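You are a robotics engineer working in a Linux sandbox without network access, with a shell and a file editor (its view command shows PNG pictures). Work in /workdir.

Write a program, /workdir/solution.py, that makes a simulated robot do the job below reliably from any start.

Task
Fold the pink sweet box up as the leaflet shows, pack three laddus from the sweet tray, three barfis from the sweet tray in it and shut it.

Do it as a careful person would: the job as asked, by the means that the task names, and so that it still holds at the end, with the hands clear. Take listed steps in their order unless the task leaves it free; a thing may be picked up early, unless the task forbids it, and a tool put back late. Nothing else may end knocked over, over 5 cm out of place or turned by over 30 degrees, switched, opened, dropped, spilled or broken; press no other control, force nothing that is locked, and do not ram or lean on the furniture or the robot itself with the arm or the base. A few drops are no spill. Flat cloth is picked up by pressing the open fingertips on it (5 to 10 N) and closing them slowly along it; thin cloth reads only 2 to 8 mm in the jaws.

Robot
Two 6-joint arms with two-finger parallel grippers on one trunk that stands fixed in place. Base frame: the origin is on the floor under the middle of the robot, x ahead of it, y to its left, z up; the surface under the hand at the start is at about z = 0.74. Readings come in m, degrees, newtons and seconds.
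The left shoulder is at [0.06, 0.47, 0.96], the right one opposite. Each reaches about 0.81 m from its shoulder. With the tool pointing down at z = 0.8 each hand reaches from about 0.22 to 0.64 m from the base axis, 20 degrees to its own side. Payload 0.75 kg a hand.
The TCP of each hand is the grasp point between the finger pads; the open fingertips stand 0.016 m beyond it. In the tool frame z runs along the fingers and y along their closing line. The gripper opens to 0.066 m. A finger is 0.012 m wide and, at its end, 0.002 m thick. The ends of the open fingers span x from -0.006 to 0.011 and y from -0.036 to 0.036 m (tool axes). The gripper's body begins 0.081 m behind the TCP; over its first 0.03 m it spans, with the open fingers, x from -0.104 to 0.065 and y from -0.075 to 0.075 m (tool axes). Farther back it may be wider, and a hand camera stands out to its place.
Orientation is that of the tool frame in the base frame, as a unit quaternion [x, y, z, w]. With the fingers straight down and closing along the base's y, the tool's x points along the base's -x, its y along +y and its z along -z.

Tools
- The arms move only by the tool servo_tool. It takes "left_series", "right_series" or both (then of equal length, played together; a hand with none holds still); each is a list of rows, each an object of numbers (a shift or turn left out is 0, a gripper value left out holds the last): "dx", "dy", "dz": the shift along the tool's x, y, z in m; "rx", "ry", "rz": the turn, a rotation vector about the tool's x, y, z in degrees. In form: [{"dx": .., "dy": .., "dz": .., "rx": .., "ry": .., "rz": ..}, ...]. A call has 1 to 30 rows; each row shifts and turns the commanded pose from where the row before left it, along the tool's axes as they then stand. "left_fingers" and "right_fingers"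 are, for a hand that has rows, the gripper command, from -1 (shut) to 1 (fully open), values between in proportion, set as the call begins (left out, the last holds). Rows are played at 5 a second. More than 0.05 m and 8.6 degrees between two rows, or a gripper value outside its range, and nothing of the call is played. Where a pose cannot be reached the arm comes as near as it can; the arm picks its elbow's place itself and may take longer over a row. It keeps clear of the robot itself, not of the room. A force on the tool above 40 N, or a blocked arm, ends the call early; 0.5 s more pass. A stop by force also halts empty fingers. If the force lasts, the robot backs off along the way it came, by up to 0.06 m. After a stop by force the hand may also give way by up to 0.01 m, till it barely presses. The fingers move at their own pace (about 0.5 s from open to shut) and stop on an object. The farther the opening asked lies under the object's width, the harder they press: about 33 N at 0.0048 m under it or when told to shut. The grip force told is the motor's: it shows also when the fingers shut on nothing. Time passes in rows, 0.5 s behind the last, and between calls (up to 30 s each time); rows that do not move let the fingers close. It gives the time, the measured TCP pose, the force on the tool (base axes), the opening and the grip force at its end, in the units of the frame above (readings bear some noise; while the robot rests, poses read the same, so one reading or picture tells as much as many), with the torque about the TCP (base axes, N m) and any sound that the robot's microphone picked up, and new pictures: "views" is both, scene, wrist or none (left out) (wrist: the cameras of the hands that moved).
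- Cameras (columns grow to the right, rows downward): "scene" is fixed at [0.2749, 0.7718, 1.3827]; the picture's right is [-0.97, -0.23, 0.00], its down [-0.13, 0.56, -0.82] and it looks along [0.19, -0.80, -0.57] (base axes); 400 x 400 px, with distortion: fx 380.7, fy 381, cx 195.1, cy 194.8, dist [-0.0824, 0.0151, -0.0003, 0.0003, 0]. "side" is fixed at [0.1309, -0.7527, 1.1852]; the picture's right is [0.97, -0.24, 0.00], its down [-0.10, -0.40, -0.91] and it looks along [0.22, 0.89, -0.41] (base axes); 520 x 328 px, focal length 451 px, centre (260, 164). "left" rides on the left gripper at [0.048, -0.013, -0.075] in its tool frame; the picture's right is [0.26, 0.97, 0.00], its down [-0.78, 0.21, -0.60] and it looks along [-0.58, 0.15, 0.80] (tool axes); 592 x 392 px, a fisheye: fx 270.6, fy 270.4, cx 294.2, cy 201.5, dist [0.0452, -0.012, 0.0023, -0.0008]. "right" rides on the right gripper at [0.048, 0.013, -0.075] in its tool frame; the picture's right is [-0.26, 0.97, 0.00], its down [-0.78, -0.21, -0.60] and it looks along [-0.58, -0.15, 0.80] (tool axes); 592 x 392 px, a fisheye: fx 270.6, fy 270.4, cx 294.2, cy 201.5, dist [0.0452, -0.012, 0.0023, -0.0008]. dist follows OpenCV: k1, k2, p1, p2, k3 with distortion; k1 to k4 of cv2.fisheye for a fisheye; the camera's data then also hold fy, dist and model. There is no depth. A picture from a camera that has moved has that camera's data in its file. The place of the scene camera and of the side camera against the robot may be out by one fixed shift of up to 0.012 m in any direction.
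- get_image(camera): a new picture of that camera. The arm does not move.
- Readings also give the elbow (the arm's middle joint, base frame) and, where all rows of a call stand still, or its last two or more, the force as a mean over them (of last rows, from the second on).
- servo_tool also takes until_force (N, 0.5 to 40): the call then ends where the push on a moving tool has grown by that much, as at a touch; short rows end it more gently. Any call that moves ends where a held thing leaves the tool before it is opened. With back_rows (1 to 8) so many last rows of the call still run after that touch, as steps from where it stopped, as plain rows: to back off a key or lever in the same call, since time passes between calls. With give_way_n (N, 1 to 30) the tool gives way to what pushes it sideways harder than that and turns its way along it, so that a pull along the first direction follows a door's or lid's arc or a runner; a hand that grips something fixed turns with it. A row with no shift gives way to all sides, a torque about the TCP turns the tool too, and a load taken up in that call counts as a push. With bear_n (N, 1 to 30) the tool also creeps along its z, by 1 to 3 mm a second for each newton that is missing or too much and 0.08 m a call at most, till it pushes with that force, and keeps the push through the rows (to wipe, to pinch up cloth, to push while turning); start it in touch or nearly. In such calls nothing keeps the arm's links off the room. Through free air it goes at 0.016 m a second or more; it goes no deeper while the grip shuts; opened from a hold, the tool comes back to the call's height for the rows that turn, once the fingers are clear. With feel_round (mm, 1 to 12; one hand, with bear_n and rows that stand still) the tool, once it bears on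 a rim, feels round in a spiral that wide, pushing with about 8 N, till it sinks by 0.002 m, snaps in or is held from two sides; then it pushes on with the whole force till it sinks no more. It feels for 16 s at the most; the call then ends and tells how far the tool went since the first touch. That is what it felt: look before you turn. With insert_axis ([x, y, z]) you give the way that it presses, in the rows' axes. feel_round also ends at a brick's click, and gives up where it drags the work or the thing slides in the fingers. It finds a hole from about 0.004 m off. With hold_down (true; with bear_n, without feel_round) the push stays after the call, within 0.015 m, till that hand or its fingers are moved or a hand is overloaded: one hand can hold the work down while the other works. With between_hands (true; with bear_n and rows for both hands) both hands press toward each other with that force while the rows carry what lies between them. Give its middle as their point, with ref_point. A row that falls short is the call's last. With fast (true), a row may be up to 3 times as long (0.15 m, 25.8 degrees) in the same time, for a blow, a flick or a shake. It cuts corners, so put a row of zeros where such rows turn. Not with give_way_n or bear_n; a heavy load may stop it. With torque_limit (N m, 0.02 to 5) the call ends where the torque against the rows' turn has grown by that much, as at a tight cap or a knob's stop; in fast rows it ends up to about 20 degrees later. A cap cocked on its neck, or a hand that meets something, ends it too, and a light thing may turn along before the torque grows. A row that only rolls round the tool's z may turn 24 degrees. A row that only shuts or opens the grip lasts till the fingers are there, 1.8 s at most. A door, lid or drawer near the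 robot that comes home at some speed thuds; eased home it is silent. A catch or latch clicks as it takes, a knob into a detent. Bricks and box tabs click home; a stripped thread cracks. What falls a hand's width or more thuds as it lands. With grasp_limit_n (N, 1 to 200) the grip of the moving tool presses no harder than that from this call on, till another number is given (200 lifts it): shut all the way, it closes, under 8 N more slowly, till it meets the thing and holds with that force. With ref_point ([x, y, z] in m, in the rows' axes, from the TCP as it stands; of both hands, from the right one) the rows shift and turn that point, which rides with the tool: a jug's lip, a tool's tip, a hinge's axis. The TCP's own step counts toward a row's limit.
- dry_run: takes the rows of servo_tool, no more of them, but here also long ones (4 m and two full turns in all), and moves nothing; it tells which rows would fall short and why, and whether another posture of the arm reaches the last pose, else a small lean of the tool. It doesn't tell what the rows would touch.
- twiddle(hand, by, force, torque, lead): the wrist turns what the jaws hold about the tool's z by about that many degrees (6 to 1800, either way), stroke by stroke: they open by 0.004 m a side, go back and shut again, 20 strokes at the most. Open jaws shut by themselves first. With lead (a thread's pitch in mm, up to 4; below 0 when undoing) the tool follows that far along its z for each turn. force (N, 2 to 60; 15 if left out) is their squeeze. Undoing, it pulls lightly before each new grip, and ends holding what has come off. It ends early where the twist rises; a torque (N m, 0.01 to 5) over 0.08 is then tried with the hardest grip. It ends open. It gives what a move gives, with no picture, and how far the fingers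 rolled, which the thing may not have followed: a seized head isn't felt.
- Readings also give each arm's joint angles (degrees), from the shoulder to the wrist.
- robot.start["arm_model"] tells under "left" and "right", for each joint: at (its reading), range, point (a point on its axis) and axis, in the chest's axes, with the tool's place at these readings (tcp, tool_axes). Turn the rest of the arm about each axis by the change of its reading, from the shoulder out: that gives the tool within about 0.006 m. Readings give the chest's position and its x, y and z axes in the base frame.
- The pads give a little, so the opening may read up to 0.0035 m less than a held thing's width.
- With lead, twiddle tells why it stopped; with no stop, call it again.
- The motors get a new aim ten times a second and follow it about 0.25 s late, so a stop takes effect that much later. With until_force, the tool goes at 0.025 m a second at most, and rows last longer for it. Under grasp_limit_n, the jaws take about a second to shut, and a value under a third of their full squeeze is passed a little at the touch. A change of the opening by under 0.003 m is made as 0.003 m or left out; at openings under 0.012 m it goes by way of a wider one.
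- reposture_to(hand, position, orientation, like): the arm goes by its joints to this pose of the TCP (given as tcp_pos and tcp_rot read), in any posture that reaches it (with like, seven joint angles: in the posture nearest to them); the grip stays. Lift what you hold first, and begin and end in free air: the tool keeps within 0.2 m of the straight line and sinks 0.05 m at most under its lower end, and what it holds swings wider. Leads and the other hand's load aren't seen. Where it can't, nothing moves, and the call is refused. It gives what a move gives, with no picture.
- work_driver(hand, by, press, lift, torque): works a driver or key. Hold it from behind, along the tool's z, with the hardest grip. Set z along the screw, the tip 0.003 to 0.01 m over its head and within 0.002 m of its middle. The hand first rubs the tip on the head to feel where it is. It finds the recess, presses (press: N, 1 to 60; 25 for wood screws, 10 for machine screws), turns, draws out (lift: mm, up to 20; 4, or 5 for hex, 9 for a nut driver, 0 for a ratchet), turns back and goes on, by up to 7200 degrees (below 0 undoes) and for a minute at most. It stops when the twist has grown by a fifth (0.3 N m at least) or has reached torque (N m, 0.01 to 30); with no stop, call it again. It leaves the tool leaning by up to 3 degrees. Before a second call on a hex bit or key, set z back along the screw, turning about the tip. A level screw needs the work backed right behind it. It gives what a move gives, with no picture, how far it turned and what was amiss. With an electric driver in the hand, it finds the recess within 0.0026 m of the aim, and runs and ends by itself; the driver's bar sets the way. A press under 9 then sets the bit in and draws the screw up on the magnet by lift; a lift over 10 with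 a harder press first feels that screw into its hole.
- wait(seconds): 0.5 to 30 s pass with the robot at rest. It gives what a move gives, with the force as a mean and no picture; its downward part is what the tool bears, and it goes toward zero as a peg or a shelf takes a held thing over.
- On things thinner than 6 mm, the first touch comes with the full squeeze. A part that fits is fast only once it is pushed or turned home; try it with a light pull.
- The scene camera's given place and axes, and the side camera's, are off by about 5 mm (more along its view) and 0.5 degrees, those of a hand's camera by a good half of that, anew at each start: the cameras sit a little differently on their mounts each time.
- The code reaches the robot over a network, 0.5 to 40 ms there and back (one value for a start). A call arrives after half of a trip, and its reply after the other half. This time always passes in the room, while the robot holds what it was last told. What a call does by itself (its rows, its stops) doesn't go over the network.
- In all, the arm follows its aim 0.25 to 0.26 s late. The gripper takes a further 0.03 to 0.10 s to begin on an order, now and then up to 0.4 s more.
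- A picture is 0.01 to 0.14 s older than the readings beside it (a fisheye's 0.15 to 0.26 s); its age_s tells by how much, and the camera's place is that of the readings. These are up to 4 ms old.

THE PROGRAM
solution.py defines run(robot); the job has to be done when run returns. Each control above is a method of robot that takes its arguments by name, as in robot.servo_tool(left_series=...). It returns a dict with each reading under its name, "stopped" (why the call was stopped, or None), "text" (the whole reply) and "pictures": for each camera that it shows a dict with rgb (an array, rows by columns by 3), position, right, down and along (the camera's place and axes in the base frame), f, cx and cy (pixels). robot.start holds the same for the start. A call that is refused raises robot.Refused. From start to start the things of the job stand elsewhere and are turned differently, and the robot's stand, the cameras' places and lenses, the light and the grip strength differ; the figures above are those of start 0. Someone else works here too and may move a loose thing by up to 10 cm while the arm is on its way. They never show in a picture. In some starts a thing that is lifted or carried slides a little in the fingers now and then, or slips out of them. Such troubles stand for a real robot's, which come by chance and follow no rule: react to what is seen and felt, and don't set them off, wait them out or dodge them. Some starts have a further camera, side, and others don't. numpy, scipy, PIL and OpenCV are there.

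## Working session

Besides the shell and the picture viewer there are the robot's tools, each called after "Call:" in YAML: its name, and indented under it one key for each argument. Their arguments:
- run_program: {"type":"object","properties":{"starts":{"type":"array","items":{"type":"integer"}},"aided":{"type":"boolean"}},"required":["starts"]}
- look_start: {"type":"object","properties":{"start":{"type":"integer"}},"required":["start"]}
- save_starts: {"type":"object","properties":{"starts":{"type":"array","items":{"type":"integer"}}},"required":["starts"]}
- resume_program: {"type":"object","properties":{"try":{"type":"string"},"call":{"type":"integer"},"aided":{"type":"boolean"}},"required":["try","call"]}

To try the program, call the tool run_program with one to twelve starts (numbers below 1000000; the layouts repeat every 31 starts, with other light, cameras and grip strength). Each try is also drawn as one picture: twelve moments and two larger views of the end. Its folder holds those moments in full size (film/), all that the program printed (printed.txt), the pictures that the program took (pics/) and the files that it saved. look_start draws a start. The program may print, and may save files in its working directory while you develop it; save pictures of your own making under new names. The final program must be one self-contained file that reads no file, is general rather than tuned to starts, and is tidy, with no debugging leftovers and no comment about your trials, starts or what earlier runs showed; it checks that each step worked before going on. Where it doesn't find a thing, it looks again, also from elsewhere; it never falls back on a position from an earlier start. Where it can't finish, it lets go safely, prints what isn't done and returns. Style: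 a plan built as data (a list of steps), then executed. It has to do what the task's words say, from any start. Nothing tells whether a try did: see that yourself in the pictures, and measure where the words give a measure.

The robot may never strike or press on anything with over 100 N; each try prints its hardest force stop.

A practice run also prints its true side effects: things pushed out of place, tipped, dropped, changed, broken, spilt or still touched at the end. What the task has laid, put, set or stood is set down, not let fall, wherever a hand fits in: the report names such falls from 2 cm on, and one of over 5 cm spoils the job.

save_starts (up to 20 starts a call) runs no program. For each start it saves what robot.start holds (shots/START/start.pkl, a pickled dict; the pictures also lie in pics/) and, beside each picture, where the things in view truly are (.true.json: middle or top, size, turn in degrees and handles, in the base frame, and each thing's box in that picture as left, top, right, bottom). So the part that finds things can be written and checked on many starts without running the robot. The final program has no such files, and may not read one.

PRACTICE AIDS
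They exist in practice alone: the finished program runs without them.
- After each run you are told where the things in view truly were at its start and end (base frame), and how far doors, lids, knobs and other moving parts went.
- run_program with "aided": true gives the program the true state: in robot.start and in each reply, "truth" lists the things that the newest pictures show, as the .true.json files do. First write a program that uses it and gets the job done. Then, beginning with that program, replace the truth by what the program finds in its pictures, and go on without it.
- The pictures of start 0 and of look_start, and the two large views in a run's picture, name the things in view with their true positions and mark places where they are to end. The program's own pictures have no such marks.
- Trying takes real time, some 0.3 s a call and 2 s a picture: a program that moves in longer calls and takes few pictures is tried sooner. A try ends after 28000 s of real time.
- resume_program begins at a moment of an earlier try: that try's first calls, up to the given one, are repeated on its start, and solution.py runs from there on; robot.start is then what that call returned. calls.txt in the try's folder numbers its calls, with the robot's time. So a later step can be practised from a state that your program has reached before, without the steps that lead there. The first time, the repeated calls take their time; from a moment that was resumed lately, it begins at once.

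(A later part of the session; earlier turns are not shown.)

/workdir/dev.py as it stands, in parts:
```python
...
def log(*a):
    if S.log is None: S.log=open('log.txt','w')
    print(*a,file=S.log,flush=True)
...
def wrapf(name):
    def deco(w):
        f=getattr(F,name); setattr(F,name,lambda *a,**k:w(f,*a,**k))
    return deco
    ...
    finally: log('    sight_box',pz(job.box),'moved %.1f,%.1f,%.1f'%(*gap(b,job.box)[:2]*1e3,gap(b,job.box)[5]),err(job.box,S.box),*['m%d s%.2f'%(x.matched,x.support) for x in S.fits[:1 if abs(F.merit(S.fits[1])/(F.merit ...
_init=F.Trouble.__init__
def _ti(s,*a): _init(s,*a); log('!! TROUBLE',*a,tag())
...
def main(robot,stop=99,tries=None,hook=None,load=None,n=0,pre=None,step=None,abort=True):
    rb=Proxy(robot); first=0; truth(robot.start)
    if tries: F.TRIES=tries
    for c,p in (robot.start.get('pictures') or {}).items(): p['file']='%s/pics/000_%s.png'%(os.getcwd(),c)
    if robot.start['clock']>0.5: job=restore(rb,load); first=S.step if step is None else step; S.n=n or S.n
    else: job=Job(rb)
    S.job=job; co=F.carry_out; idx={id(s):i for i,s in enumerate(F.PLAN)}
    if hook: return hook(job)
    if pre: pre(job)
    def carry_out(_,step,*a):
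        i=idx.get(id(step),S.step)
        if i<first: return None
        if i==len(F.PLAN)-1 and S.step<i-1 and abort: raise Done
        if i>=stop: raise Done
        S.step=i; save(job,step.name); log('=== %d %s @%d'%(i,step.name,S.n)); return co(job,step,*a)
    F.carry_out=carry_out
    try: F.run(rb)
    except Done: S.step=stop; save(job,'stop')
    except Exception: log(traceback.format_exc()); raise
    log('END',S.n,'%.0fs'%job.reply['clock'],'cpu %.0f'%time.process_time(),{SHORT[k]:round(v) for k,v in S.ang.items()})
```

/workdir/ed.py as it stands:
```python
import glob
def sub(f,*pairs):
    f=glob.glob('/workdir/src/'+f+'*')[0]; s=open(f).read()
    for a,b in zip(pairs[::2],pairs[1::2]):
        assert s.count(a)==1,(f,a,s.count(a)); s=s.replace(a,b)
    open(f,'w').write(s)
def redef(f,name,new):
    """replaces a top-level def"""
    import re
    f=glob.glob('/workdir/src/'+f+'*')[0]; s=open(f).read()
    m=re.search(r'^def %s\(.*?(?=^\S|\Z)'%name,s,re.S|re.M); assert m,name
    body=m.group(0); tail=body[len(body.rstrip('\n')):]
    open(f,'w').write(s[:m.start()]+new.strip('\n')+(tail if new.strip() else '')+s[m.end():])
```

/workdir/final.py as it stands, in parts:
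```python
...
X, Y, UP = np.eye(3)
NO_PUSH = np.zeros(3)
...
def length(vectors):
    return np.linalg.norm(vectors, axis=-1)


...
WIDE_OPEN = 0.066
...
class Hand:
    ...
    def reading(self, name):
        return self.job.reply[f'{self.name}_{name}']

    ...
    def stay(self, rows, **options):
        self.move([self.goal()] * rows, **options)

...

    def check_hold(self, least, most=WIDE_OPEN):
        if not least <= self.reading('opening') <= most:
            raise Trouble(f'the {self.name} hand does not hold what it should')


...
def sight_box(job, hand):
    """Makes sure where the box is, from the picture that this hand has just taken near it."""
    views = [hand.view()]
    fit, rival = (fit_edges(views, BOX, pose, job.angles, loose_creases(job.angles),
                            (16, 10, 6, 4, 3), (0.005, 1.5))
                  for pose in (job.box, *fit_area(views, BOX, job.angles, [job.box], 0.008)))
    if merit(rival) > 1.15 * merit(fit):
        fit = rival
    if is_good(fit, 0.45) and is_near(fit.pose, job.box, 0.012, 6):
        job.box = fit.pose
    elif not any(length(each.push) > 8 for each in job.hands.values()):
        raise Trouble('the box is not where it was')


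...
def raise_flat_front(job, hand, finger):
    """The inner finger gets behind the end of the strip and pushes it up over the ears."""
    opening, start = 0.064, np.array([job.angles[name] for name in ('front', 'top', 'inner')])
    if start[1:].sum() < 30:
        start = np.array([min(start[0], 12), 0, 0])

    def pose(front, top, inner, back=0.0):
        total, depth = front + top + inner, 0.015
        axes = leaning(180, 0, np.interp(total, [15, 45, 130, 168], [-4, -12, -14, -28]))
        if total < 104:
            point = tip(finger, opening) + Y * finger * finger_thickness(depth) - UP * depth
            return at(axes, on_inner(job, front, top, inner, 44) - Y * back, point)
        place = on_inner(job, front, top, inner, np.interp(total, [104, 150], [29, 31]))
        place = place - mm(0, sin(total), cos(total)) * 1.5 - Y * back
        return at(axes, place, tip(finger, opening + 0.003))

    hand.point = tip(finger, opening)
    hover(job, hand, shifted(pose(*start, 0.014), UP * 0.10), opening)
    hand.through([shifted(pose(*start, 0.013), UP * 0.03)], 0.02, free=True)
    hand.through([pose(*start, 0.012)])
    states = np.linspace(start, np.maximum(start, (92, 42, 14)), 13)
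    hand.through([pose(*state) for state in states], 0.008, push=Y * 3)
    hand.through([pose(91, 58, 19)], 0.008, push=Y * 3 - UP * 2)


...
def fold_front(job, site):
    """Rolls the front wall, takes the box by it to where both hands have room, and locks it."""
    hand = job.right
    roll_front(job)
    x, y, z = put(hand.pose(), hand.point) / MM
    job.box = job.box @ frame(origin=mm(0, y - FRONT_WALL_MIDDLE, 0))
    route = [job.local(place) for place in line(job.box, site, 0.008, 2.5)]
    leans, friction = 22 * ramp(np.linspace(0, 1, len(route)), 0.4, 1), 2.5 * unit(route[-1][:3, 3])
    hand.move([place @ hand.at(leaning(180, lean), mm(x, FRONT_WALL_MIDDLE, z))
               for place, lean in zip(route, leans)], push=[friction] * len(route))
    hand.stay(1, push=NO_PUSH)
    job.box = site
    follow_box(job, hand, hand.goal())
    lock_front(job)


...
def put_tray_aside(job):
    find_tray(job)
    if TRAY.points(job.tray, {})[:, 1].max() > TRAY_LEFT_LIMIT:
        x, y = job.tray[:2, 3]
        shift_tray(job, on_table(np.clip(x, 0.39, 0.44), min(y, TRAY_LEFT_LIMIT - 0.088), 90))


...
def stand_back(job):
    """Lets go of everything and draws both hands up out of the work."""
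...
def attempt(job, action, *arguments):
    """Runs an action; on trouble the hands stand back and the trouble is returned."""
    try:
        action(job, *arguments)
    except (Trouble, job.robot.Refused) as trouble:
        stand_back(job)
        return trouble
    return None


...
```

```bash
cd /workdir; cat > x3.py <<'E'
from ed import *
sub('h','[15, 45, 130, 168], [-4, -12, -14, -28]','[12, 45, 130, 168], [0, -12, -14, -28]',
"opening, start = 0.064, np","opening, start = WIDE_OPEN, np",
'''               for place, lean in zip(route, leans)], push=[friction] * len(route))
    hand.stay(1, push=NO_PUSH)
''','''               for place, lean in zip(route, leans)], push=[friction - UP * 6] * len(route))
    hand.stay(1, push=-UP * 6)
''')
sub('e','''    def check_hold(self''','''    def is_busy(self):
        """Whether the hand presses on the box or pinches it."""
        pinches = self.reading('grip_force') > 8 and self.reading('opening') > 0.001
        return pinches or length(self.push) > 8

    def check_hold(self''')
sub('f','any(length(each.push) > 8 for each in job.hands.values())','any(each.is_busy() for each in job.hands.values())')
sub('i','TRAY_LEFT_LIMIT - 0.088','TRAY_LEFT_LIMIT - 0.098')
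sub('j','''    except (Trouble, job.robot.Refused) as trouble:
        stand_back(job)''','''    except (Trouble, job.robot.Refused, ValueError, LookupError) as trouble:
        stand_back(job)''')
E
python x3.py; python - <<'E'
s=open('/workdir/dev.py').read()
s=s.replace("_init=F.Trouble","""@wrapf('stand_back')
def _(f,job):
    e=sys.exc_info()[1]
    if isinstance(e,(ValueError,LookupError)): log('!! BUG',traceback.format_exc()[-600:])
    f(job)
_init=F.Trouble""")
s=s.replace("    except Exception: log(traceback.format_exc()); raise","    except Exception: log('!! CRASH',traceback.format_exc()); print('crashed')")
open('/workdir/dev.py','w').write(s)
E
./stub "tries=3"; python dry2.py 9
```

```text
9 364 l5 r5 bring2:10 l5 r5 bring11:7 bring14:7 bring15:7
   15 l bring>shift_box>take_wall {'plat': 10}
   15 l bring>shift_box {'box': 1}
   21 l shut_lid {'box': 1}
```

Call:
run_program:
  starts: [9,10,11,12,13,14]
  aided: true

```text
start 9: the program ran to its end; ended at 1064 s after 442 calls; force stops 0; side effects: none; picture: runs/072_start9/film.png
truly, at the start (base frame, m): pink sweet box middle [0.355, 0.147, 0.741], turned -82.0 degrees; laddu middle [0.435, -0.211, 0.76], turned -44.0 degrees; pink sweet box inside top [0.357, 0.147, 0.743], turned -82.0 degrees; laddu middle [0.518, -0.087, 0.76], turned -124.0 degrees; laddu middle [0.477, -0.149, 0.76], turned -84.0 degrees; barfi middle [0.372, -0.169, 0.754], turned 152.0 degrees; barfi middle [0.455, -0.045, 0.754], turned 142.0 degrees; barfi middle [0.413, -0.107, 0.754], turned 147.0 degrees; sweet tray middle [0.445, -0.128, 0.747], turned 146.0 degrees; pink sweet box front wall middle [0.264, 0.134, 0.741], turned to -0.0 degrees (shut 90.0, open 0.0); pink sweet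 box wall top middle [0.238, 0.131, 0.741], turned to -0.0 degrees (shut 90.0, open 0.0); pink sweet box right front ear middle [0.277, 0.021, 0.741], turned to -0.0 degrees (shut 90.0, open 0.0); pink sweet box inner wall middle [0.213, 0.127, 0.741], turned to 0.0 degrees (shut 90.0, open 0.0); pink sweet box right side middle [0.371, 0.034, 0.741], turned to 0.0 degrees (shut 90.0, open 0.0); pink sweet box left front ear middle [0.246, 0.247, 0.741], turned to -0.0 degrees (shut 90.0, open 0.0); pink sweet box back wall middle [0.446, 0.159, 0.741], turned to -0.0 degrees (shut 90.0, open 0.0)
truly, at the end (base frame, m): pink sweet box middle [0.322, 0.091, 0.741], turned 5.0 degrees; laddu middle [0.271, 0.119, 0.759], turned -86.0 degrees; pink sweet box inside top [0.322, 0.093, 0.743], turned 5.0 degrees; laddu middle [0.368, 0.121, 0.759], turned -124.0 degrees; laddu middle [0.32, 0.121, 0.759], turned -161.0 degrees; barfi middle [0.274, 0.071, 0.753], turned 93.0 degrees; barfi middle [0.374, 0.08, 0.753], turned 96.0 degrees; barfi middle [0.325, 0.079, 0.753], turned 95.0 degrees; sweet tray middle [0.444, -0.133, 0.747], turned 144.0 degrees; pink sweet box wall top middle [0.327, 0.025, 0.787], turned to 87.5 degrees (shut 90.0, open 0.0); pink sweet box front wall middle [0.328, 0.022, 0.764], turned to 89.3 degrees (shut 90.0, open 0.0); pink sweet box right front ear middle [0.39, 0.031, 0.764], turned to 89.6 degrees (shut 90.0, open 0.0); pink sweet box inner wall middle [0.327, 0.029, 0.765], turned to 91.6 degrees (shut 90.0, open 0.0); pink sweet box lid flap middle [0.327, 0.034, 0.766], turned to 85.8 degrees (shut 90.0, open 0.0); pink sweet box left front ear middle [0.265, 0.02, 0.764], turned to 89.6 degrees (shut 90.0, open 0.0); pink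 sweet box lid middle [0.321, 0.098, 0.785], turned to 93.8 degrees (shut 90.0, open 0.0)
truly, parts that move: pink sweet box front wall turns from 90 (shut) to 0 (open) degrees: -0 at the start, -0 to 90.6 on the way, 89.3 at the end; pink sweet box wall top turns from 90 (shut) to 0 (open) degrees: -0 at the start, -0 to 93.7 on the way, 87.5 at the end; pink sweet box right front ear turns from 90 (shut) to 0 (open) degrees: -0 at the start, -6.8 to 140.6 on the way, 89.6 at the end; pink sweet box inner wall turns from 90 (shut) to 0 (open) degrees: 0 at the start, 0 to 110.4 on the way, 91.6 at the end; pink sweet box right side turns from 90 (shut) to 0 (open) degrees: 0 at the start, 0 to 137.7 on the way, 89.6 at the end; pink sweet box left front ear turns from 90 (shut) to 0 (open) degrees: -0 at the start, -3.3 to 144.2 on the way, 89.6 at the end; pink sweet box back wall turns from 90 (shut) to 0 (open) degrees: -0 at the start, -0.7 to 90.5 on the way, 87.3 at the end; pink sweet box left side turns from 90 (shut) to 0 (open) degrees: 0 at the start, 0 to 136 on the way, 89 at the end
The box is folded, packed and shut.

start 10: the program ran to its end; ended at 1066 s after 440 calls; force stops 1, the hardest at 50 N; side effects: none; picture: runs/072_start10/film.png
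truly, at the start (base frame, m): pink sweet box middle [0.422, 0.165, 0.741], turned -68.0 degrees; laddu middle [0.446, -0.203, 0.76], turned -55.0 degrees; pink sweet box inside top [0.424, 0.166, 0.743], turned -68.0 degrees; laddu middle [0.499, -0.15, 0.76], turned -95.0 degrees; laddu middle [0.552, -0.097, 0.76], turned -135.0 degrees; barfi middle [0.392, -0.15, 0.754], turned 141.0 degrees; barfi middle [0.497, -0.043, 0.754], turned 131.0 degrees; barfi middle [0.445, -0.097, 0.754], turned 136.0 degrees; pink sweet box front wall middle [0.337, 0.131, 0.741], turned to -0.0 degrees (shut 90.0, open 0.0); pink sweet box wall top middle [0.313, 0.122, 0.741], turned to -0.0 degrees (shut 90.0, open 0.0); pink sweet box inner wall middle [0.289, 0.112, 0.741], turned to 0.0 degrees (shut 90.0, open 0.0); pink sweet box left front ear middle [0.292, 0.236, 0.741], turned to -0.0 degrees (shut 90.0, open 0.0); pink sweet box right front ear middle [0.377, 0.025, 0.741], turned to -0.0 degrees (shut 90.0, open 0.0); pink sweet box left side middle [0.38, 0.271, 0.741], turned to 0.0 degrees (shut 90.0, open 0.0); pink sweet box right side middle [0.464, 0.059, 0.741], turned to 0.0 degrees (shut 90.0, open 0.0); pink sweet box back wall middle [0.507, 0.199, 0.741], turned to -0.0 degrees (shut 90.0, open 0.0)
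truly, at the end (base frame, m): pink sweet box middle [0.334, 0.042, 0.741], turned 4.0 degrees; laddu middle [0.285, 0.067, 0.759], turned -95.0 degrees; pink sweet box inside top [0.334, 0.043, 0.743], turned 4.0 degrees; laddu middle [0.381, 0.074, 0.759], turned -126.0 degrees; laddu middle [0.334, 0.072, 0.759], turned -162.0 degrees; barfi middle [0.286, 0.025, 0.753], turned 92.0 degrees; barfi middle [0.387, 0.03, 0.753], turned 94.0 degrees; barfi middle [0.337, 0.027, 0.753], turned 94.0 degrees; pink sweet box wall top middle [0.339, -0.024, 0.787], turned to 88.0 degrees (shut 90.0, open 0.0); pink sweet box lid flap middle [0.338, -0.016, 0.777], turned to 89.5 degrees (shut 90.0, open 0.0); pink sweet box front wall middle [0.339, -0.027, 0.764], turned to 89.3 degrees (shut 90.0, open 0.0); pink sweet box right front ear middle [0.402, -0.019, 0.764], turned to 89.6 degrees (shut 90.0, open 0.0); pink sweet box inner wall middle [0.339, -0.02, 0.765], turned to 91.1 degrees (shut 90.0, open 0.0); sweet tray middle [0.472, -0.123, 0.747], turned 135.0 degrees; pink sweet box left front ear middle [0.276, -0.029, 0.764], turned to 89.6 degrees (shut 90.0, open 0.0); pink sweet box lid middle [0.333, 0.049, 0.791], turned to 89.0 degrees (shut 90.0, open 0.0)
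truly, parts that move: pink sweet box front wall turns from 90 (shut) to 0 (open) degrees: -0 at the start, -0 to 90.7 on the way, 89.3 at the end; pink sweet box wall top turns from 90 (shut) to 0 (open) degrees: -0 at the start, -0 to 94.9 on the way, 88 at the end; pink sweet box inner wall turns from 90 (shut) to 0 (open) degrees: 0 at the start, 0 to 110.8 on the way, 91.1 at the end; pink sweet box left front ear turns from 90 (shut) to 0 (open) degrees: -0 at the start, -6.1 to 145.2 on the way, 89.6 at the end; pink sweet box right front ear turns from 90 (shut) to 0 (open) degrees: -0 at the start, -5.4 to 139.7 on the way, 89.6 at the end; pink sweet box left side turns from 90 (shut) to 0 (open) degrees: 0 at the start, 0 to 137.4 on the way, 89.9 at the end; pink sweet box right side turns from 90 (shut) to 0 (open) degrees: 0 at the start, 0 to 137 on the way, 89 at the end; pink sweet box back wall turns from 90 (shut) to 0 (open) degrees: -0 at the start, -0.5 to 90.7 on the way, 86.9 at the end
Could not shut the box: a pose is out of reach.
Not done: shut the box

start 11: the program ran to its end; ended at 1228 s after 523 calls; force stops 0; side effects: none; picture: runs/072_start11/film.png
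truly, at the start (base frame, m): pink sweet box middle [0.427, 0.224, 0.741], turned 12.0 degrees; laddu middle [0.383, -0.173, 0.76], turned -132.0 degrees; pink sweet box inside top [0.426, 0.226, 0.743], turned 12.0 degrees; laddu middle [0.309, -0.184, 0.76], turned -92.0 degrees; laddu middle [0.458, -0.162, 0.76], turned -172.0 degrees; barfi middle [0.298, -0.108, 0.754], turned 104.0 degrees; barfi middle [0.446, -0.086, 0.754], turned 94.0 degrees; barfi middle [0.372, -0.097, 0.754], turned 99.0 degrees; pink sweet box left side middle [0.315, 0.201, 0.741], turned to 0.0 degrees (shut 90.0, open 0.0); pink sweet box left front ear middle [0.334, 0.108, 0.741], turned to -0.0 degrees (shut 90.0, open 0.0); pink sweet box front wall middle [0.446, 0.134, 0.741], turned to -0.0 degrees (shut 90.0, open 0.0); pink sweet box left back ear middle [0.297, 0.29, 0.741], turned to 0.0 degrees (shut 90.0, open 0.0); pink sweet box wall top middle [0.451, 0.109, 0.741], turned to -0.0 degrees (shut 90.0, open 0.0); sweet tray middle [0.378, -0.135, 0.747], turned 98.0 degrees; pink sweet box inner wall middle [0.456, 0.084, 0.741], turned to 0.0 degrees (shut 90.0, open 0.0); pink sweet box back wall middle [0.408, 0.314, 0.741], turned to -0.0 degrees (shut 90.0, open 0.0)
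truly, at the end (base frame, m): pink sweet box middle [0.325, 0.039, 0.741], turned 7.0 degrees; laddu middle [0.273, 0.065, 0.759], turned -93.0 degrees; pink sweet box inside top [0.325, 0.041, 0.743], turned 7.0 degrees; laddu middle [0.37, 0.073, 0.759], turned -131.0 degrees; laddu middle [0.323, 0.069, 0.759], turned -171.0 degrees; barfi middle [0.276, 0.02, 0.753], turned 96.0 degrees; barfi middle [0.38, 0.031, 0.753], turned 100.0 degrees; barfi middle [0.328, 0.026, 0.753], turned 98.0 degrees; pink sweet box wall top middle [0.334, -0.026, 0.787], turned to 84.0 degrees (shut 90.0, open 0.0); sweet tray middle [0.38, -0.135, 0.747], turned 98.0 degrees; pink sweet box front wall middle [0.334, -0.03, 0.764], turned to 89.4 degrees (shut 90.0, open 0.0); pink sweet box lid flap middle [0.333, -0.018, 0.771], turned to 87.7 degrees (shut 90.0, open 0.0); pink sweet box inner wall middle [0.333, -0.023, 0.765], turned to 95.1 degrees (shut 90.0, open 0.0); pink sweet box right front ear middle [0.396, -0.018, 0.764], turned to 89.6 degrees (shut 90.0, open 0.0); pink sweet box left front ear middle [0.271, -0.034, 0.764], turned to 89.6 degrees (shut 90.0, open 0.0); pink sweet box lid middle [0.325, 0.046, 0.788], turned to 91.7 degrees (shut 90.0, open 0.0)
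truly, parts that move: pink sweet box left side turns from 90 (shut) to 0 (open) degrees: 0 at the start, 0 to 134.1 on the way, 88.8 at the end; pink sweet box left front ear turns from 90 (shut) to 0 (open) degrees: -0 at the start, -0.1 to 140.3 on the way, 89.6 at the end; pink sweet box front wall turns from 90 (shut) to 0 (open) degrees: -0 at the start, -0 to 90.7 on the way, 89.4 at the end; pink sweet box left back ear turns from 90 (shut) to 0 (open) degrees: 0 at the start, -0.1 to 146.3 on the way, 89.3 at the end; pink sweet box wall top turns from 90 (shut) to 0 (open) degrees: -0 at the start, -0 to 90.1 on the way, 84 at the end; pink sweet box inner wall turns from 90 (shut) to 0 (open) degrees: 0 at the start, 0 to 110.6 on the way, 95.1 at the end; pink sweet box back wall turns from 90 (shut) to 0 (open) degrees: -0 at the start, -0.8 to 90.7 on the way, 87.2 at the end; pink sweet box right back ear turns from 90 (shut) to 0 (open) degrees: 0 at the start, -5.6 to 153.5 on the way, 89.3 at the end
The box is folded, packed and shut.

start 12: the program ran to its end; ended at 1089 s after 455 calls; force stops 0; side effects: none; picture: runs/072_start12/film.png
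truly, at the start (base frame, m): pink sweet box middle [0.322, 0.218, 0.741], turned 7.0 degrees; laddu middle [0.391, -0.168, 0.76], turned -113.0 degrees; pink sweet box inside top [0.322, 0.219, 0.743], turned 7.0 degrees; laddu middle [0.324, -0.201, 0.76], turned -73.0 degrees; laddu middle [0.458, -0.134, 0.76], turned -153.0 degrees; barfi middle [0.29, -0.133, 0.754], turned 123.0 degrees; barfi middle [0.357, -0.1, 0.754], turned 118.0 degrees; barfi middle [0.424, -0.066, 0.754], turned 113.0 degrees; pink sweet box inner wall middle [0.338, 0.076, 0.741], turned to 0.0 degrees (shut 90.0, open 0.0); pink sweet box wall top middle [0.336, 0.101, 0.741], turned to -0.0 degrees (shut 90.0, open 0.0); pink sweet box front wall middle [0.333, 0.127, 0.741], turned to -0.0 degrees (shut 90.0, open 0.0); pink sweet box right front ear middle [0.446, 0.137, 0.741], turned to -0.0 degrees (shut 90.0, open 0.0); pink sweet box left front ear middle [0.22, 0.111, 0.741], turned to -0.0 degrees (shut 90.0, open 0.0); sweet tray middle [0.374, -0.134, 0.747], turned 117.0 degrees; pink sweet box right side middle [0.435, 0.231, 0.741], turned to 0.0 degrees (shut 90.0, open 0.0); pink sweet box left side middle [0.208, 0.205, 0.741], turned to 0.0 degrees (shut 90.0, open 0.0)
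truly, at the end (base frame, m): pink sweet box middle [0.333, 0.073, 0.741], turned 3.0 degrees; laddu middle [0.282, 0.1, 0.759], turned -95.0 degrees; pink sweet box inside top [0.333, 0.074, 0.743], turned 3.0 degrees; laddu middle [0.38, 0.105, 0.759], turned -133.0 degrees; laddu middle [0.332, 0.102, 0.759], turned -172.0 degrees; barfi middle [0.284, 0.053, 0.753], turned 93.0 degrees; barfi middle [0.387, 0.062, 0.753], turned 95.0 degrees; barfi middle [0.335, 0.058, 0.753], turned 93.0 degrees; sweet tray middle [0.371, -0.134, 0.747], turned 116.0 degrees; pink sweet box wall top middle [0.337, 0.007, 0.787], turned to 82.9 degrees (shut 90.0, open 0.0); pink sweet box front wall middle [0.337, 0.004, 0.764], turned to 89.4 degrees (shut 90.0, open 0.0); pink sweet box inner wall middle [0.337, 0.011, 0.765], turned to 96.1 degrees (shut 90.0, open 0.0); pink sweet box right front ear middle [0.4, 0.01, 0.764], turned to 89.6 degrees (shut 90.0, open 0.0); pink sweet box lid flap middle [0.336, 0.015, 0.764], turned to 85.3 degrees (shut 90.0, open 0.0); pink sweet box left front ear middle [0.274, 0.003, 0.764], turned to 89.6 degrees (shut 90.0, open 0.0); pink sweet box lid middle [0.333, 0.08, 0.785], turned to 94.3 degrees (shut 90.0, open 0.0)
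truly, parts that move: pink sweet box inner wall turns from 90 (shut) to 0 (open) degrees: 0 at the start, 0 to 110.3 on the way, 96.1 at the end; pink sweet box wall top turns from 90 (shut) to 0 (open) degrees: -0 at the start, -0 to 91.6 on the way, 82.9 at the end; pink sweet box front wall turns from 90 (shut) to 0 (open) degrees: -0 at the start, -0 to 91.4 on the way, 89.4 at the end; pink sweet box right front ear turns from 90 (shut) to 0 (open) degrees: -0 at the start, -4.9 to 140.9 on the way, 89.6 at the end; pink sweet box left front ear turns from 90 (shut) to 0 (open) degrees: -0 at the start, -4.6 to 143.2 on the way, 89.6 at the end; pink sweet box right side turns from 90 (shut) to 0 (open) degrees: 0 at the start, 0 to 136.8 on the way, 88.7 at the end; pink sweet box left side turns from 90 (shut) to 0 (open) degrees: 0 at the start, 0 to 136.6 on the way, 89.6 at the end; pink sweet box back wall turns from 90 (shut) to 0 (open) degrees: -0 at the start, -0.8 to 90.6 on the way, 87.4 at the end
The box is folded, packed and shut.

start 13: the program ran to its end; ended at 1145 s after 467 calls; force stops 1, the hardest at 46 N; side effects: sw tray was pushed out of place; sweet box inner is still touched; sweet box flap is still touched; picture: runs/072_start13/film.png
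truly, at the start (base frame, m): pink sweet box middle [0.427, 0.261, 0.741], turned -31.0 degrees; laddu middle [0.329, -0.086, 0.76], turned 43.0 degrees; pink sweet box inside top [0.428, 0.263, 0.743], turned -31.0 degrees; laddu middle [0.384, -0.034, 0.76], turned 83.0 degrees; laddu middle [0.438, 0.017, 0.76], turned 123.0 degrees; barfi middle [0.436, -0.09, 0.754], turned -46.0 degrees; barfi middle [0.381, -0.141, 0.754], turned -51.0 degrees; barfi middle [0.49, -0.039, 0.754], turned -41.0 degrees; pink sweet box front wall middle [0.379, 0.183, 0.741], turned to -0.0 degrees (shut 90.0, open 0.0); sweet tray middle [0.41, -0.062, 0.747], turned -47.0 degrees; pink sweet box left side middle [0.329, 0.321, 0.741], turned to 0.0 degrees (shut 90.0, open 0.0); pink sweet box wall top middle [0.365, 0.161, 0.741], turned to -0.0 degrees (shut 90.0, open 0.0); pink sweet box left front ear middle [0.28, 0.24, 0.741], turned to -0.0 degrees (shut 90.0, open 0.0); pink sweet box inner wall middle [0.352, 0.139, 0.741], turned to 0.0 degrees (shut 90.0, open 0.0); pink sweet box back wall middle [0.475, 0.34, 0.741], turned to -0.0 degrees (shut 90.0, open 0.0); pink sweet box left back ear middle [0.377, 0.399, 0.741], turned to 0.0 degrees (shut 90.0, open 0.0)
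truly, at the end (base frame, m): pink sweet box middle [0.344, 0.327, 0.895], turned -19.0 degrees; laddu middle [0.344, 0.374, 0.867], turned -9.0 degrees; pink sweet box inside top [0.345, 0.329, 0.894], turned -19.0 degrees; laddu middle [0.407, 0.349, 0.848], turned 44.0 degrees; laddu middle [0.375, 0.362, 0.856], turned 131.0 degrees; barfi middle [0.299, 0.381, 0.882], turned 161.0 degrees; barfi middle [0.404, 0.323, 0.874], turned -87.0 degrees; barfi middle [0.367, 0.339, 0.882], turned -95.0 degrees; pink sweet box wall top middle [0.367, 0.318, 0.971], turned to 86.1 degrees (shut 90.0, open 0.0); pink sweet box front wall middle [0.358, 0.3, 0.961], turned to 89.4 degrees (shut 90.0, open 0.0); pink sweet box inner wall middle [0.358, 0.305, 0.956], turned to 93.0 degrees (shut 90.0, open 0.0); pink sweet box lid flap middle [0.356, 0.306, 0.951], turned to 85.8 degrees (shut 90.0, open 0.0); pink sweet box right front ear middle [0.414, 0.282, 0.939], turned to 89.6 degrees (shut 90.0, open 0.0); pink sweet box left front ear middle [0.301, 0.321, 0.978], turned to 89.6 degrees (shut 90.0, open 0.0); pink sweet box lid middle [0.362, 0.362, 0.913], turned to 95.2 degrees (shut 90.0, open 0.0); pink sweet box right lid wing middle [0.431, 0.322, 0.878], turned to 98.1 degrees (shut 90.0, open 0.0)
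truly, parts that move: pink sweet box front wall turns from 90 (shut) to 0 (open) degrees: -0 at the start, -0 to 90.6 on the way, 89.4 at the end; pink sweet box left side turns from 90 (shut) to 0 (open) degrees: 0 at the start, 0 to 136.7 on the way, 88.9 at the end; pink sweet box wall top turns from 90 (shut) to 0 (open) degrees: -0 at the start, -0 to 92.6 on the way, 86.1 at the end; pink sweet box left front ear turns from 90 (shut) to 0 (open) degrees: -0 at the start, -4.7 to 141.8 on the way, 89.6 at the end; pink sweet box inner wall turns from 90 (shut) to 0 (open) degrees: 0 at the start, 0 to 110.9 on the way, 93 at the end; pink sweet box back wall turns from 90 (shut) to 0 (open) degrees: -0 at the start, -0.8 to 90.6 on the way, 86.9 at the end; pink sweet box left back ear turns from 90 (shut) to 0 (open) degrees: 0 at the start, -4.7 to 144.8 on the way, 89.3 at the end; pink sweet box right side turns from 90 (shut) to 0 (open) degrees: 0 at the start, 0 to 138.1 on the way, 88.8 at the end
Could not shut the box: the box is not to be seen.
Not done: shut the box; put the tray back

start 14: the program ran to its end; ended at 1087 s after 456 calls; force stops 0; side effects: none; picture: runs/072_start14/film.png
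truly, at the start (base frame, m): pink sweet box middle [0.311, 0.193, 0.741], turned -58.0 degrees; laddu middle [0.401, -0.158, 0.76], turned -63.0 degrees; pink sweet box inside top [0.313, 0.194, 0.743], turned -58.0 degrees; laddu middle [0.383, -0.231, 0.76], turned -23.0 degrees; laddu middle [0.418, -0.085, 0.76], turned -103.0 degrees; barfi middle [0.327, -0.14, 0.754], turned 168.0 degrees; barfi middle [0.309, -0.213, 0.754], turned 173.0 degrees; barfi middle [0.344, -0.067, 0.754], turned 163.0 degrees; sweet tray middle [0.364, -0.149, 0.747], turned 167.0 degrees; pink sweet box right side middle [0.372, 0.096, 0.741], turned to 0.0 degrees (shut 90.0, open 0.0); pink sweet box right front ear middle [0.292, 0.046, 0.741], turned to -0.0 degrees (shut 90.0, open 0.0); pink sweet box front wall middle [0.234, 0.144, 0.741], turned to -0.0 degrees (shut 90.0, open 0.0); pink sweet box wall top middle [0.212, 0.13, 0.741], turned to -0.0 degrees (shut 90.0, open 0.0); pink sweet box right back ear middle [0.449, 0.144, 0.741], turned to 0.0 degrees (shut 90.0, open 0.0); pink sweet box back wall middle [0.389, 0.241, 0.741], turned to -0.0 degrees (shut 90.0, open 0.0); pink sweet box inner wall middle [0.19, 0.117, 0.741], turned to 0.0 degrees (shut 90.0, open 0.0)
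truly, at the end (base frame, m): pink sweet box middle [0.32, 0.074, 0.741], turned 6.0 degrees; laddu middle [0.267, 0.102, 0.759], turned -86.0 degrees; pink sweet box inside top [0.32, 0.076, 0.743], turned 6.0 degrees; laddu middle [0.366, 0.109, 0.759], turned -129.0 degrees; laddu middle [0.319, 0.106, 0.759], turned -167.0 degrees; barfi middle [0.271, 0.057, 0.753], turned 94.0 degrees; barfi middle [0.373, 0.065, 0.753], turned 96.0 degrees; barfi middle [0.322, 0.057, 0.753], turned 96.0 degrees; sweet tray middle [0.366, -0.15, 0.747], turned 165.0 degrees; pink sweet box wall top middle [0.327, 0.008, 0.787], turned to 89.3 degrees (shut 90.0, open 0.0); pink sweet box front wall middle [0.327, 0.005, 0.764], turned to 89.3 degrees (shut 90.0, open 0.0); pink sweet box lid flap middle [0.326, 0.017, 0.77], turned to 87.3 degrees (shut 90.0, open 0.0); pink sweet box inner wall middle [0.326, 0.012, 0.764], turned to 89.8 degrees (shut 90.0, open 0.0); pink sweet box right front ear middle [0.39, 0.015, 0.764], turned to 89.6 degrees (shut 90.0, open 0.0); pink sweet box left front ear middle [0.264, 0.002, 0.764], turned to 89.6 degrees (shut 90.0, open 0.0); pink sweet box lid middle [0.319, 0.081, 0.787], turned to 92.1 degrees (shut 90.0, open 0.0)
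truly, parts that move: pink sweet box right side turns from 90 (shut) to 0 (open) degrees: 0 at the start, 0 to 137.5 on the way, 89.5 at the end; pink sweet box right front ear turns from 90 (shut) to 0 (open) degrees: -0 at the start, -6.5 to 138.3 on the way, 89.6 at the end; pink sweet box front wall turns from 90 (shut) to 0 (open) degrees: -0 at the start, -0 to 90.8 on the way, 89.3 at the end; pink sweet box wall top turns from 90 (shut) to 0 (open) degrees: -0 at the start, -0 to 98.6 on the way, 89.3 at the end; pink sweet box right back ear turns from 90 (shut) to 0 (open) degrees: 0 at the start, -6.4 to 152.9 on the way, 89.4 at the end; pink sweet box back wall turns from 90 (shut) to 0 (open) degrees: -0 at the start, -0.2 to 90.6 on the way, 87.2 at the end; pink sweet box inner wall turns from 90 (shut) to 0 (open) degrees: 0 at the start, 0 to 110.3 on the way, 89.8 at the end; pink sweet box left front ear turns from 90 (shut) to 0 (open) degrees: -0 at the start, -6.3 to 141.5 on the way, 89.6 at the end
The box is folded, packed and shut.
```

```bash
cd /workdir; ./tb 072 150
```

```text
## 072_start10 END 439 1066s cpu 48 {
21: !! TROUBLE it does not look right afterwards 
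21: !! TROUBLE stopped in row 7 (left hand): the force on the tool passed its limit at 50 N (the readings are from after the stop); the commanded pose
21: !! TROUBLE it does not look right afterwards 
21: !! TROUBLE a pose is out of reach bring>shift_box>take_wall>hover>harmless_stop
21: REFUSED reposture_to stand_back>start_afresh>renew it found no way there; nothing moved
21: !! TROUBLE a pose is out of reach stand_back>let_go>harmless_stop
21: !! TROUBLE it does not look right afterwards 
## 072_start11 END 523 1228s cpu 51 {
12: !! TROUBLE the right hand does not hold what it should fold_front>roll_front>check_hold
12: !! TROUBLE it does not look right afterwards 
18: !! TROUBLE the right hand does not hold what it should pack>take_sweet>grip>check_hold
18: !! TROUBLE it does not look right afterwards 
18: !! TROUBLE the right hand does not hold what it should pack>check_hold
18: !! TROUBLE it does not look right afterwards 
19: !! TROUBLE the right hand does not hold what it should pack>take_sweet>grip>check_hold
19: !! TROUBLE it does not look right afterwards 
19: !! TROUBLE the right hand does not hold what it should pack>check_hold
19: !! TROUBLE it does not look right afterwards 
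## 072_start12 END 455 1089s cpu 47 {
12: !! TROUBLE the right hand does not hold what it should fold_front>roll_front>check_hold
12: !! TROUBLE it does not look right afterwards 
## 072_start13 END 467 1145s cpu 91 {
21: !! TROUBLE it does not look right afterwards 
21: !! TROUBLE stopped in row 7 (left hand): the force on the tool passed its limit at 46 N (the readings are from after the stop); the commanded pose
21: !! TROUBLE it does not look right afterwards 
21: !! TROUBLE the box is not to be seen bring>inspect
21: !! TROUBLE the box is not to be seen inspect
22: !! TROUBLE the box is not to be seen put_tray_back>inspect
22: !! TROUBLE the box is not to be seen inspect
22: !! TROUBLE the box is not to be seen put_tray_back>inspect
22: !! TROUBLE the box is not to be seen inspect
22: !! TROUBLE the box is not to be seen put_tray_back>inspect
22: !! TROUBLE the box is not to be seen inspect
## 072_start14 END 456 1088s cpu 51 {
12: !! TROUBLE the right hand does not hold what it should fold_front>roll_front>check_hold
12: !! TROUBLE it does not look right afterwards 
12: !! TROUBLE the right hand does not hold what it should fold_front>roll_front>check_hold
12: !! TROUBLE it does not look right afterwards 
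## 072_start9 END 442 1064s cpu 49 {
4: !! TROUBLE the right side slips off the fingertip fold_side
4: !! TROUBLE it does not look right afterwards 
12: !! TROUBLE the right hand does not hold what it should fold_front>roll_front>check_hold
12: !! TROUBLE it does not look right afterwards 
```

```bash
cd /workdir; ls; ./st 072_start10 21 22 200 | head -120
```

```text
__pycache__
ar
body.py
build
c3.py
c4.py
cal1.py
cal2.py
cam.py
core.py
d4.py
d5.py
d6.py
dall.py
dall.txt
dev.py
dry.py
dry2.py
ed.py
exp
final.py
go
kin.py
last
lg
log.txt
mont.py
old
old2
ops.py
pics
plot.py
raw.pkl
rl
runs
shots
sm
solution.py
src
st
start0
state.pkl
states
stub
t1.py
tb
tr.py
v
vd.py
vis.py
x1.py
x2.py
x3.py
zoom.py
=== 21 shut the box @375
376 947s shut_lid>stop_front>hover R6 e-0.1,0.7,0.4 F3,2,-1 o58.8/0  
    sight_box (331,48,5.7) moved 0.6,-0.0,-0.2 err 7.3,-0.0,-0.3 m160 s0.89
377 949s shut_lid>stop_front R6 e0.3,-1.7,-0.2 F-1,-1,1 o58.8/0  
378 952s shut_lid>hover L11 e0.8,-0.9,1.2 F-1,1,1 o66.0/0  
    sight_box (329,48,4.1) moved -2.4,0.4,-1.6 err 4.9,0.3,-1.9 m48 s0.87 m49 s1.00
379 953s shut_lid L5 e0.5,-0.7,1.0 F-1,1,0 o66.0/0  
380 956s shut_lid L9 e-2.2,-3.4,0.1 F-1,2,1 o66.0/0  lid39 bk78 beR89 
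381 958s shut_lid L7 e0.4,0.9,-1.6 F-1,1,-1 o66.0/0 [324,47,741,6] bk91 lid62 
382 961s shut_lid R15 e1.8,-2.3,1.4 F-2,-1,1 o49.6/0 [324,45,741,6] lid60 beL90 
383 963s shut_lid L7 e1.5,-0.8,0.1 F1,6,-0 o66.0/0 R7 e3.5,-4.2,-0.4 F-1,-8,2 o49.6/0 [325,42,741,5] tk112 bk83 lid68 
384 964s shut_lid L3 e1.9,-1.8,1.7 F-0,4,6 o66.0/0 R3 e-0.2,-0.3,-1.9 F1,-4,1 o49.6/0  tk122 bk85 lid77 
385 966s shut_lid L2 e1.9,-2.3,1.8 F-2,5,6 o66.0/0 R2 e-1.4,-0.6,-0.5 F1,-3,0 o49.6/0  tk123 lid83 
386 967s shut_lid L3 e0.4,-0.7,-1.3 F2,-1,3 o66.0/0 R3 e0.5,0.3,-2.4 F2,3,-3 o49.6/0 [324,42,741,5] tk91 lid86 
387 968s shut_lid L5 e0.4,0.8,-0.9 F-5,8,21 o66.0/0 [324,44,741,5] bk91 lid92 tk88 beR93 beL92 
388 974s shut_lid>wait  
389 975s shut_lid>rise L2 e1.3,-1.3,0.4 F1,0,-2 o66.0/0 [324,43,741,5] bk88 tk86 beR89 beL90 
390 976s shut_lid>rise L3 e1.3,-1.1,-1.4 F0,1,-2 o66.0/0  lid94 
391 977s shut_lid>rise R3 e1.1,0.8,-1.6 F0,0,-1 o49.6/0  
392 980s inspect>watch L15 e-0.7,0.2,0.2 F2,-1,-1 o66.0/0 R15 e-0.2,2.4,0.7 F2,2,-1 o65.6/0  
   fit_box (331,42,4.9) err 6.7,-0.6,-0.1 m399 s0.86 bk 86/87.4 lid 109/94.0 1.8s
!! TROUBLE it does not look right afterwards 
393 983s stand_back L2 e-1.1,0.6,0.1 F2,-1,-0 o66.0/0  
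394 984s stand_back R2 e-0.0,-0.0,-0.4 F-2,-1,-1 o65.6/0  
395 988s shut_lid>stop_front>hover R15 e1.7,-1.4,-0.9 F-0,-1,0 o59.8/0  
    sight_box (332,43,4.8) moved 1.6,1.0,-0.1 err 8.3,0.4,-0.2 m149 s0.91
396 990s shut_lid>stop_front R6 e0.3,-1.7,-0.1 F-2,-2,0 o59.8/0  
397 992s shut_lid>hover L9 e1.3,-1.1,-0.2 F-1,0,1 o66.0/0  
    sight_box (332,44,5.2) moved -0.5,1.0,0.4 err 7.9,1.5,0.2 m93 s0.92
398 994s shut_lid L7 e9.4,-8.7,43.8 F0,-0,-1 o66.0/0 [335,34,741,5] tk89 lid89 bk87 {'stopped': 'stopped in row 7 (left hand): the force on the tool passed its limit at 50 N (the readings are from aft
!! TROUBLE stopped in row 7 (left hand): the force on the tool passed its limit at 50 N (the readings are from after the stop); the commanded pose is now the measured one shut_lid>harmless_stop
399 995s stand_back>start_afresh>renew  
400 996s stand_back>start_afresh>renew  
401 997s stand_back L2 e-0.0,0.5,-0.5 F-0,-0,-0 o66.0/0  
402 998s stand_back>let_go L2 e-0.0,0.4,-0.4 F0,-1,-0 o66.0/0  
403 999s stand_back>let_go L3 e0.6,0.3,-0.6 F1,-2,-1 o66.0/0  
404 1000s stand_back R2 e-0.5,0.1,-0.2 F0,0,0 o59.8/0  
405 1001s stand_back>let_go R2 e-1.4,0.1,-0.0 F2,1,-0 o65.6/0 [335,35,741,5] 
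406 1002s stand_back>let_go R3 e-1.0,0.8,-4.6 F2,1,-1 o65.6/0  
407 1006s inspect>watch L15 e-1.8,-0.4,0.5 F1,-2,0 o66.0/0 R15 e0.0,0.9,-1.2 F2,2,-1 o65.6/0  
   fit_box (341,34,4.4) err 5.9,-1.1,-0.6 m408 s0.90 bk 86/? lid 106/89.0 2.2s
!! TROUBLE it does not look right afterwards 
408 1009s stand_back L2 e-0.3,0.2,0.0 F2,-1,0 o66.0/0  
409 1010s stand_back R2 e-0.1,0.8,-1.8 F-2,-2,0 o65.6/0  
410 1012s bring>shift_box>take_wall>hover L13 e-0.1,3.6,5.4 F-2,4,-1 o38.1/0  {'left hand out of reach, approa': 'row 11 (row 11: the arm would meet the other arm; short by 0.006 m and 1.0 degrees)'}
!! TROUBLE a pose is out of reach bring>shift_box>take_wall>hover>harmless_stop
REFUSED reposture_to stand_back>start_afresh>renew it found no way there; nothing moved
411 1013s stand_back>start_afresh>renew  
412 1014s stand_back L2 e4.3,-0.3,3.5 F1,-1,-0 o38.1/0  
413 1015s stand_back>let_go>start_afresh>renew  
414 1016s stand_back>let_go>start_afresh>renew  
415 1016s stand_back>let_go L2 e1.2,1.1,-0.4 F2,-5,-1 o50.0/0  
416 1017s stand_back>let_go L3 e-0.7,2.5,-59.8 F1,-0,-2 o50.0/0  {'left hand out of reach, approa': 'row 1 (row 1: the arm would meet the other arm; short by 0.016 m and 0.0 degrees)'}
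!! TROUBLE a pose is out of reach stand_back>let_go>harmless_stop
417 1018s stand_back>start_afresh>renew  
418 1019s stand_back>start_afresh>renew  
419 1020s stand_back L2 e-0.0,0.0,0.5 F1,-3,-0 o50.0/0  
420 1021s stand_back>let_go L2 e0.1,0.2,0.6 F0,-2,1 o61.9/0  
421 1022s stand_back>let_go L3 e1.4,1.2,-7.4 F-2,3,-2 o61.9/0  
422 1023s stand_back R2 e0.8,0.7,2.0 F-1,-1,-1 o65.6/0  
423 1026s inspect>watch L12 e-0.8,2.8,-1.4 F2,-1,0 o66.0/0 R12 e0.2,0.9,-1.0 F3,3,0 o65.6/0  
   fit_box (341,34,4.4) err 5.5,-1.2,-0.6 m403 s0.89 bk 86/? lid 106/89.0 2.0s
!! TROUBLE it does not look right afterwards 
424 1029s stand_back L2 e-1.1,0.3,0.4 F1,-1,-1 o66.0/0  
425 1030s stand_back R2 e-0.0,-0.1,-0.1 F-1,-1,-0 o65.6/0  
=== 22 put the tray back @425
426 1032s put_tray_back>tray_is_home>find_tray>tray_views R11 e-0.5,-0.6,-1.4 F-3,-2,-1 o65.6/0  
    fit_tray (440,-191,-88.1) moved -1.5,1.5,-0.5 err 5.5,0.8,-1.1 m92 s0.81
427 1035s put_tray_back>inspect>watch L11 e1.1,1.2,-0.8 F-1,1,1 o66.0/0 R11 e0.0,1.5,0.1 F3,2,-0 o65.6/0  
   fit_box (340,34,4.3) err 5.5,-1.2,-0.7 m396 s0.84 0.1s
428 1039s put_tray_back>stop_front>hover L15 e0.8,-1.1,0.4 F-1,0,-0 o66.0/0 R15 e3.1,-0.2,-0.1 F-0,-1,-0 o59.8/0  
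    sight_box (342,35,4.3) moved 1.9,0.9,0.0 err 7.3,-0.3,-0.7 m156 s0.89
429 1041s put_tray_back>stop_front R6 e-2.0,-0.8,0.9 F-1,-2,1 o59.8/0  
430 1042s put_tray_back R2 e1.8,-2.5,-0.9 F-2,-2,0 o59.8/0 [334,42,741,4] 
431 1044s put_tray_back R7 e-1.1,1.0,-2.6 F2,2,-2 o59.8/0  
432 1048s put_tray_back>inspect>watch L15 e-1.6,0.7,1.9 F2,-1,-1 o66.0/0 R15 e-1.7,2.3,0.4 F3,2,-1 o65.6/0  
   fit_box (340,40,4.2) err 6.2,-1.6,0.2 m407 s0.86 0.1s
433 1051s put_tray_back>shift_tray>swing R16 e0.6,-1.1,-1.0 F-0,-0,1 o34.7/0  
    shift_tray (440,-193,-87.8) moved -0.9,-1.9,0.3 err 4.6,-1.1,-0.8 m77 s0.96
434 1054s put_tray_back>shift_tray R8 e-0.6,-1.4,-0.6 F0,1,1 o34.7/0  sL90 
435 1055s put_tray_back>shift_tray>grip R4 e-0.9,-2.0,-1.3 F-0,-2,1 o2.4/33  
436 1059s put_tray_back>shift_tray R18 e-1.0,0.6,-0.0 F-2,-1,-1 o2.4/33  
437 1060s put_tray_back>shift_tray>let_go R2 e0.3,1.1,0.5 F-2,-1,-0 o25.5/0  
438 1062s put_tray_back>shift_tray>let_go R4 e-0.6,0.8,1.1 F0,-1,-1 o25.5/0  
439 1066s tray_is_home>find_tray>tray_views L21 e2.5,-0.3,-1.9 F-1,0,-0 o66.0/0 R21 e-0.1,1.2,0.2 F1,1,-2 o65.6/0  
    fit_tray (475,-123,-45.5) moved -2.9,0.6,0.4 err 3.5,0.1,-0.5 m92 s0.91
END 439 1066s cpu 48 {'fr': 89, 'top': 88, 'in': 91, 'feL': 90, 'feR': 90, 'sL': 90, 'sR': 89, 'bk': 87, 'beL': 90, 'wL': 101, 'lid': 89, 'beR': 89, 'tk': 90, 'wR': 103}
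```

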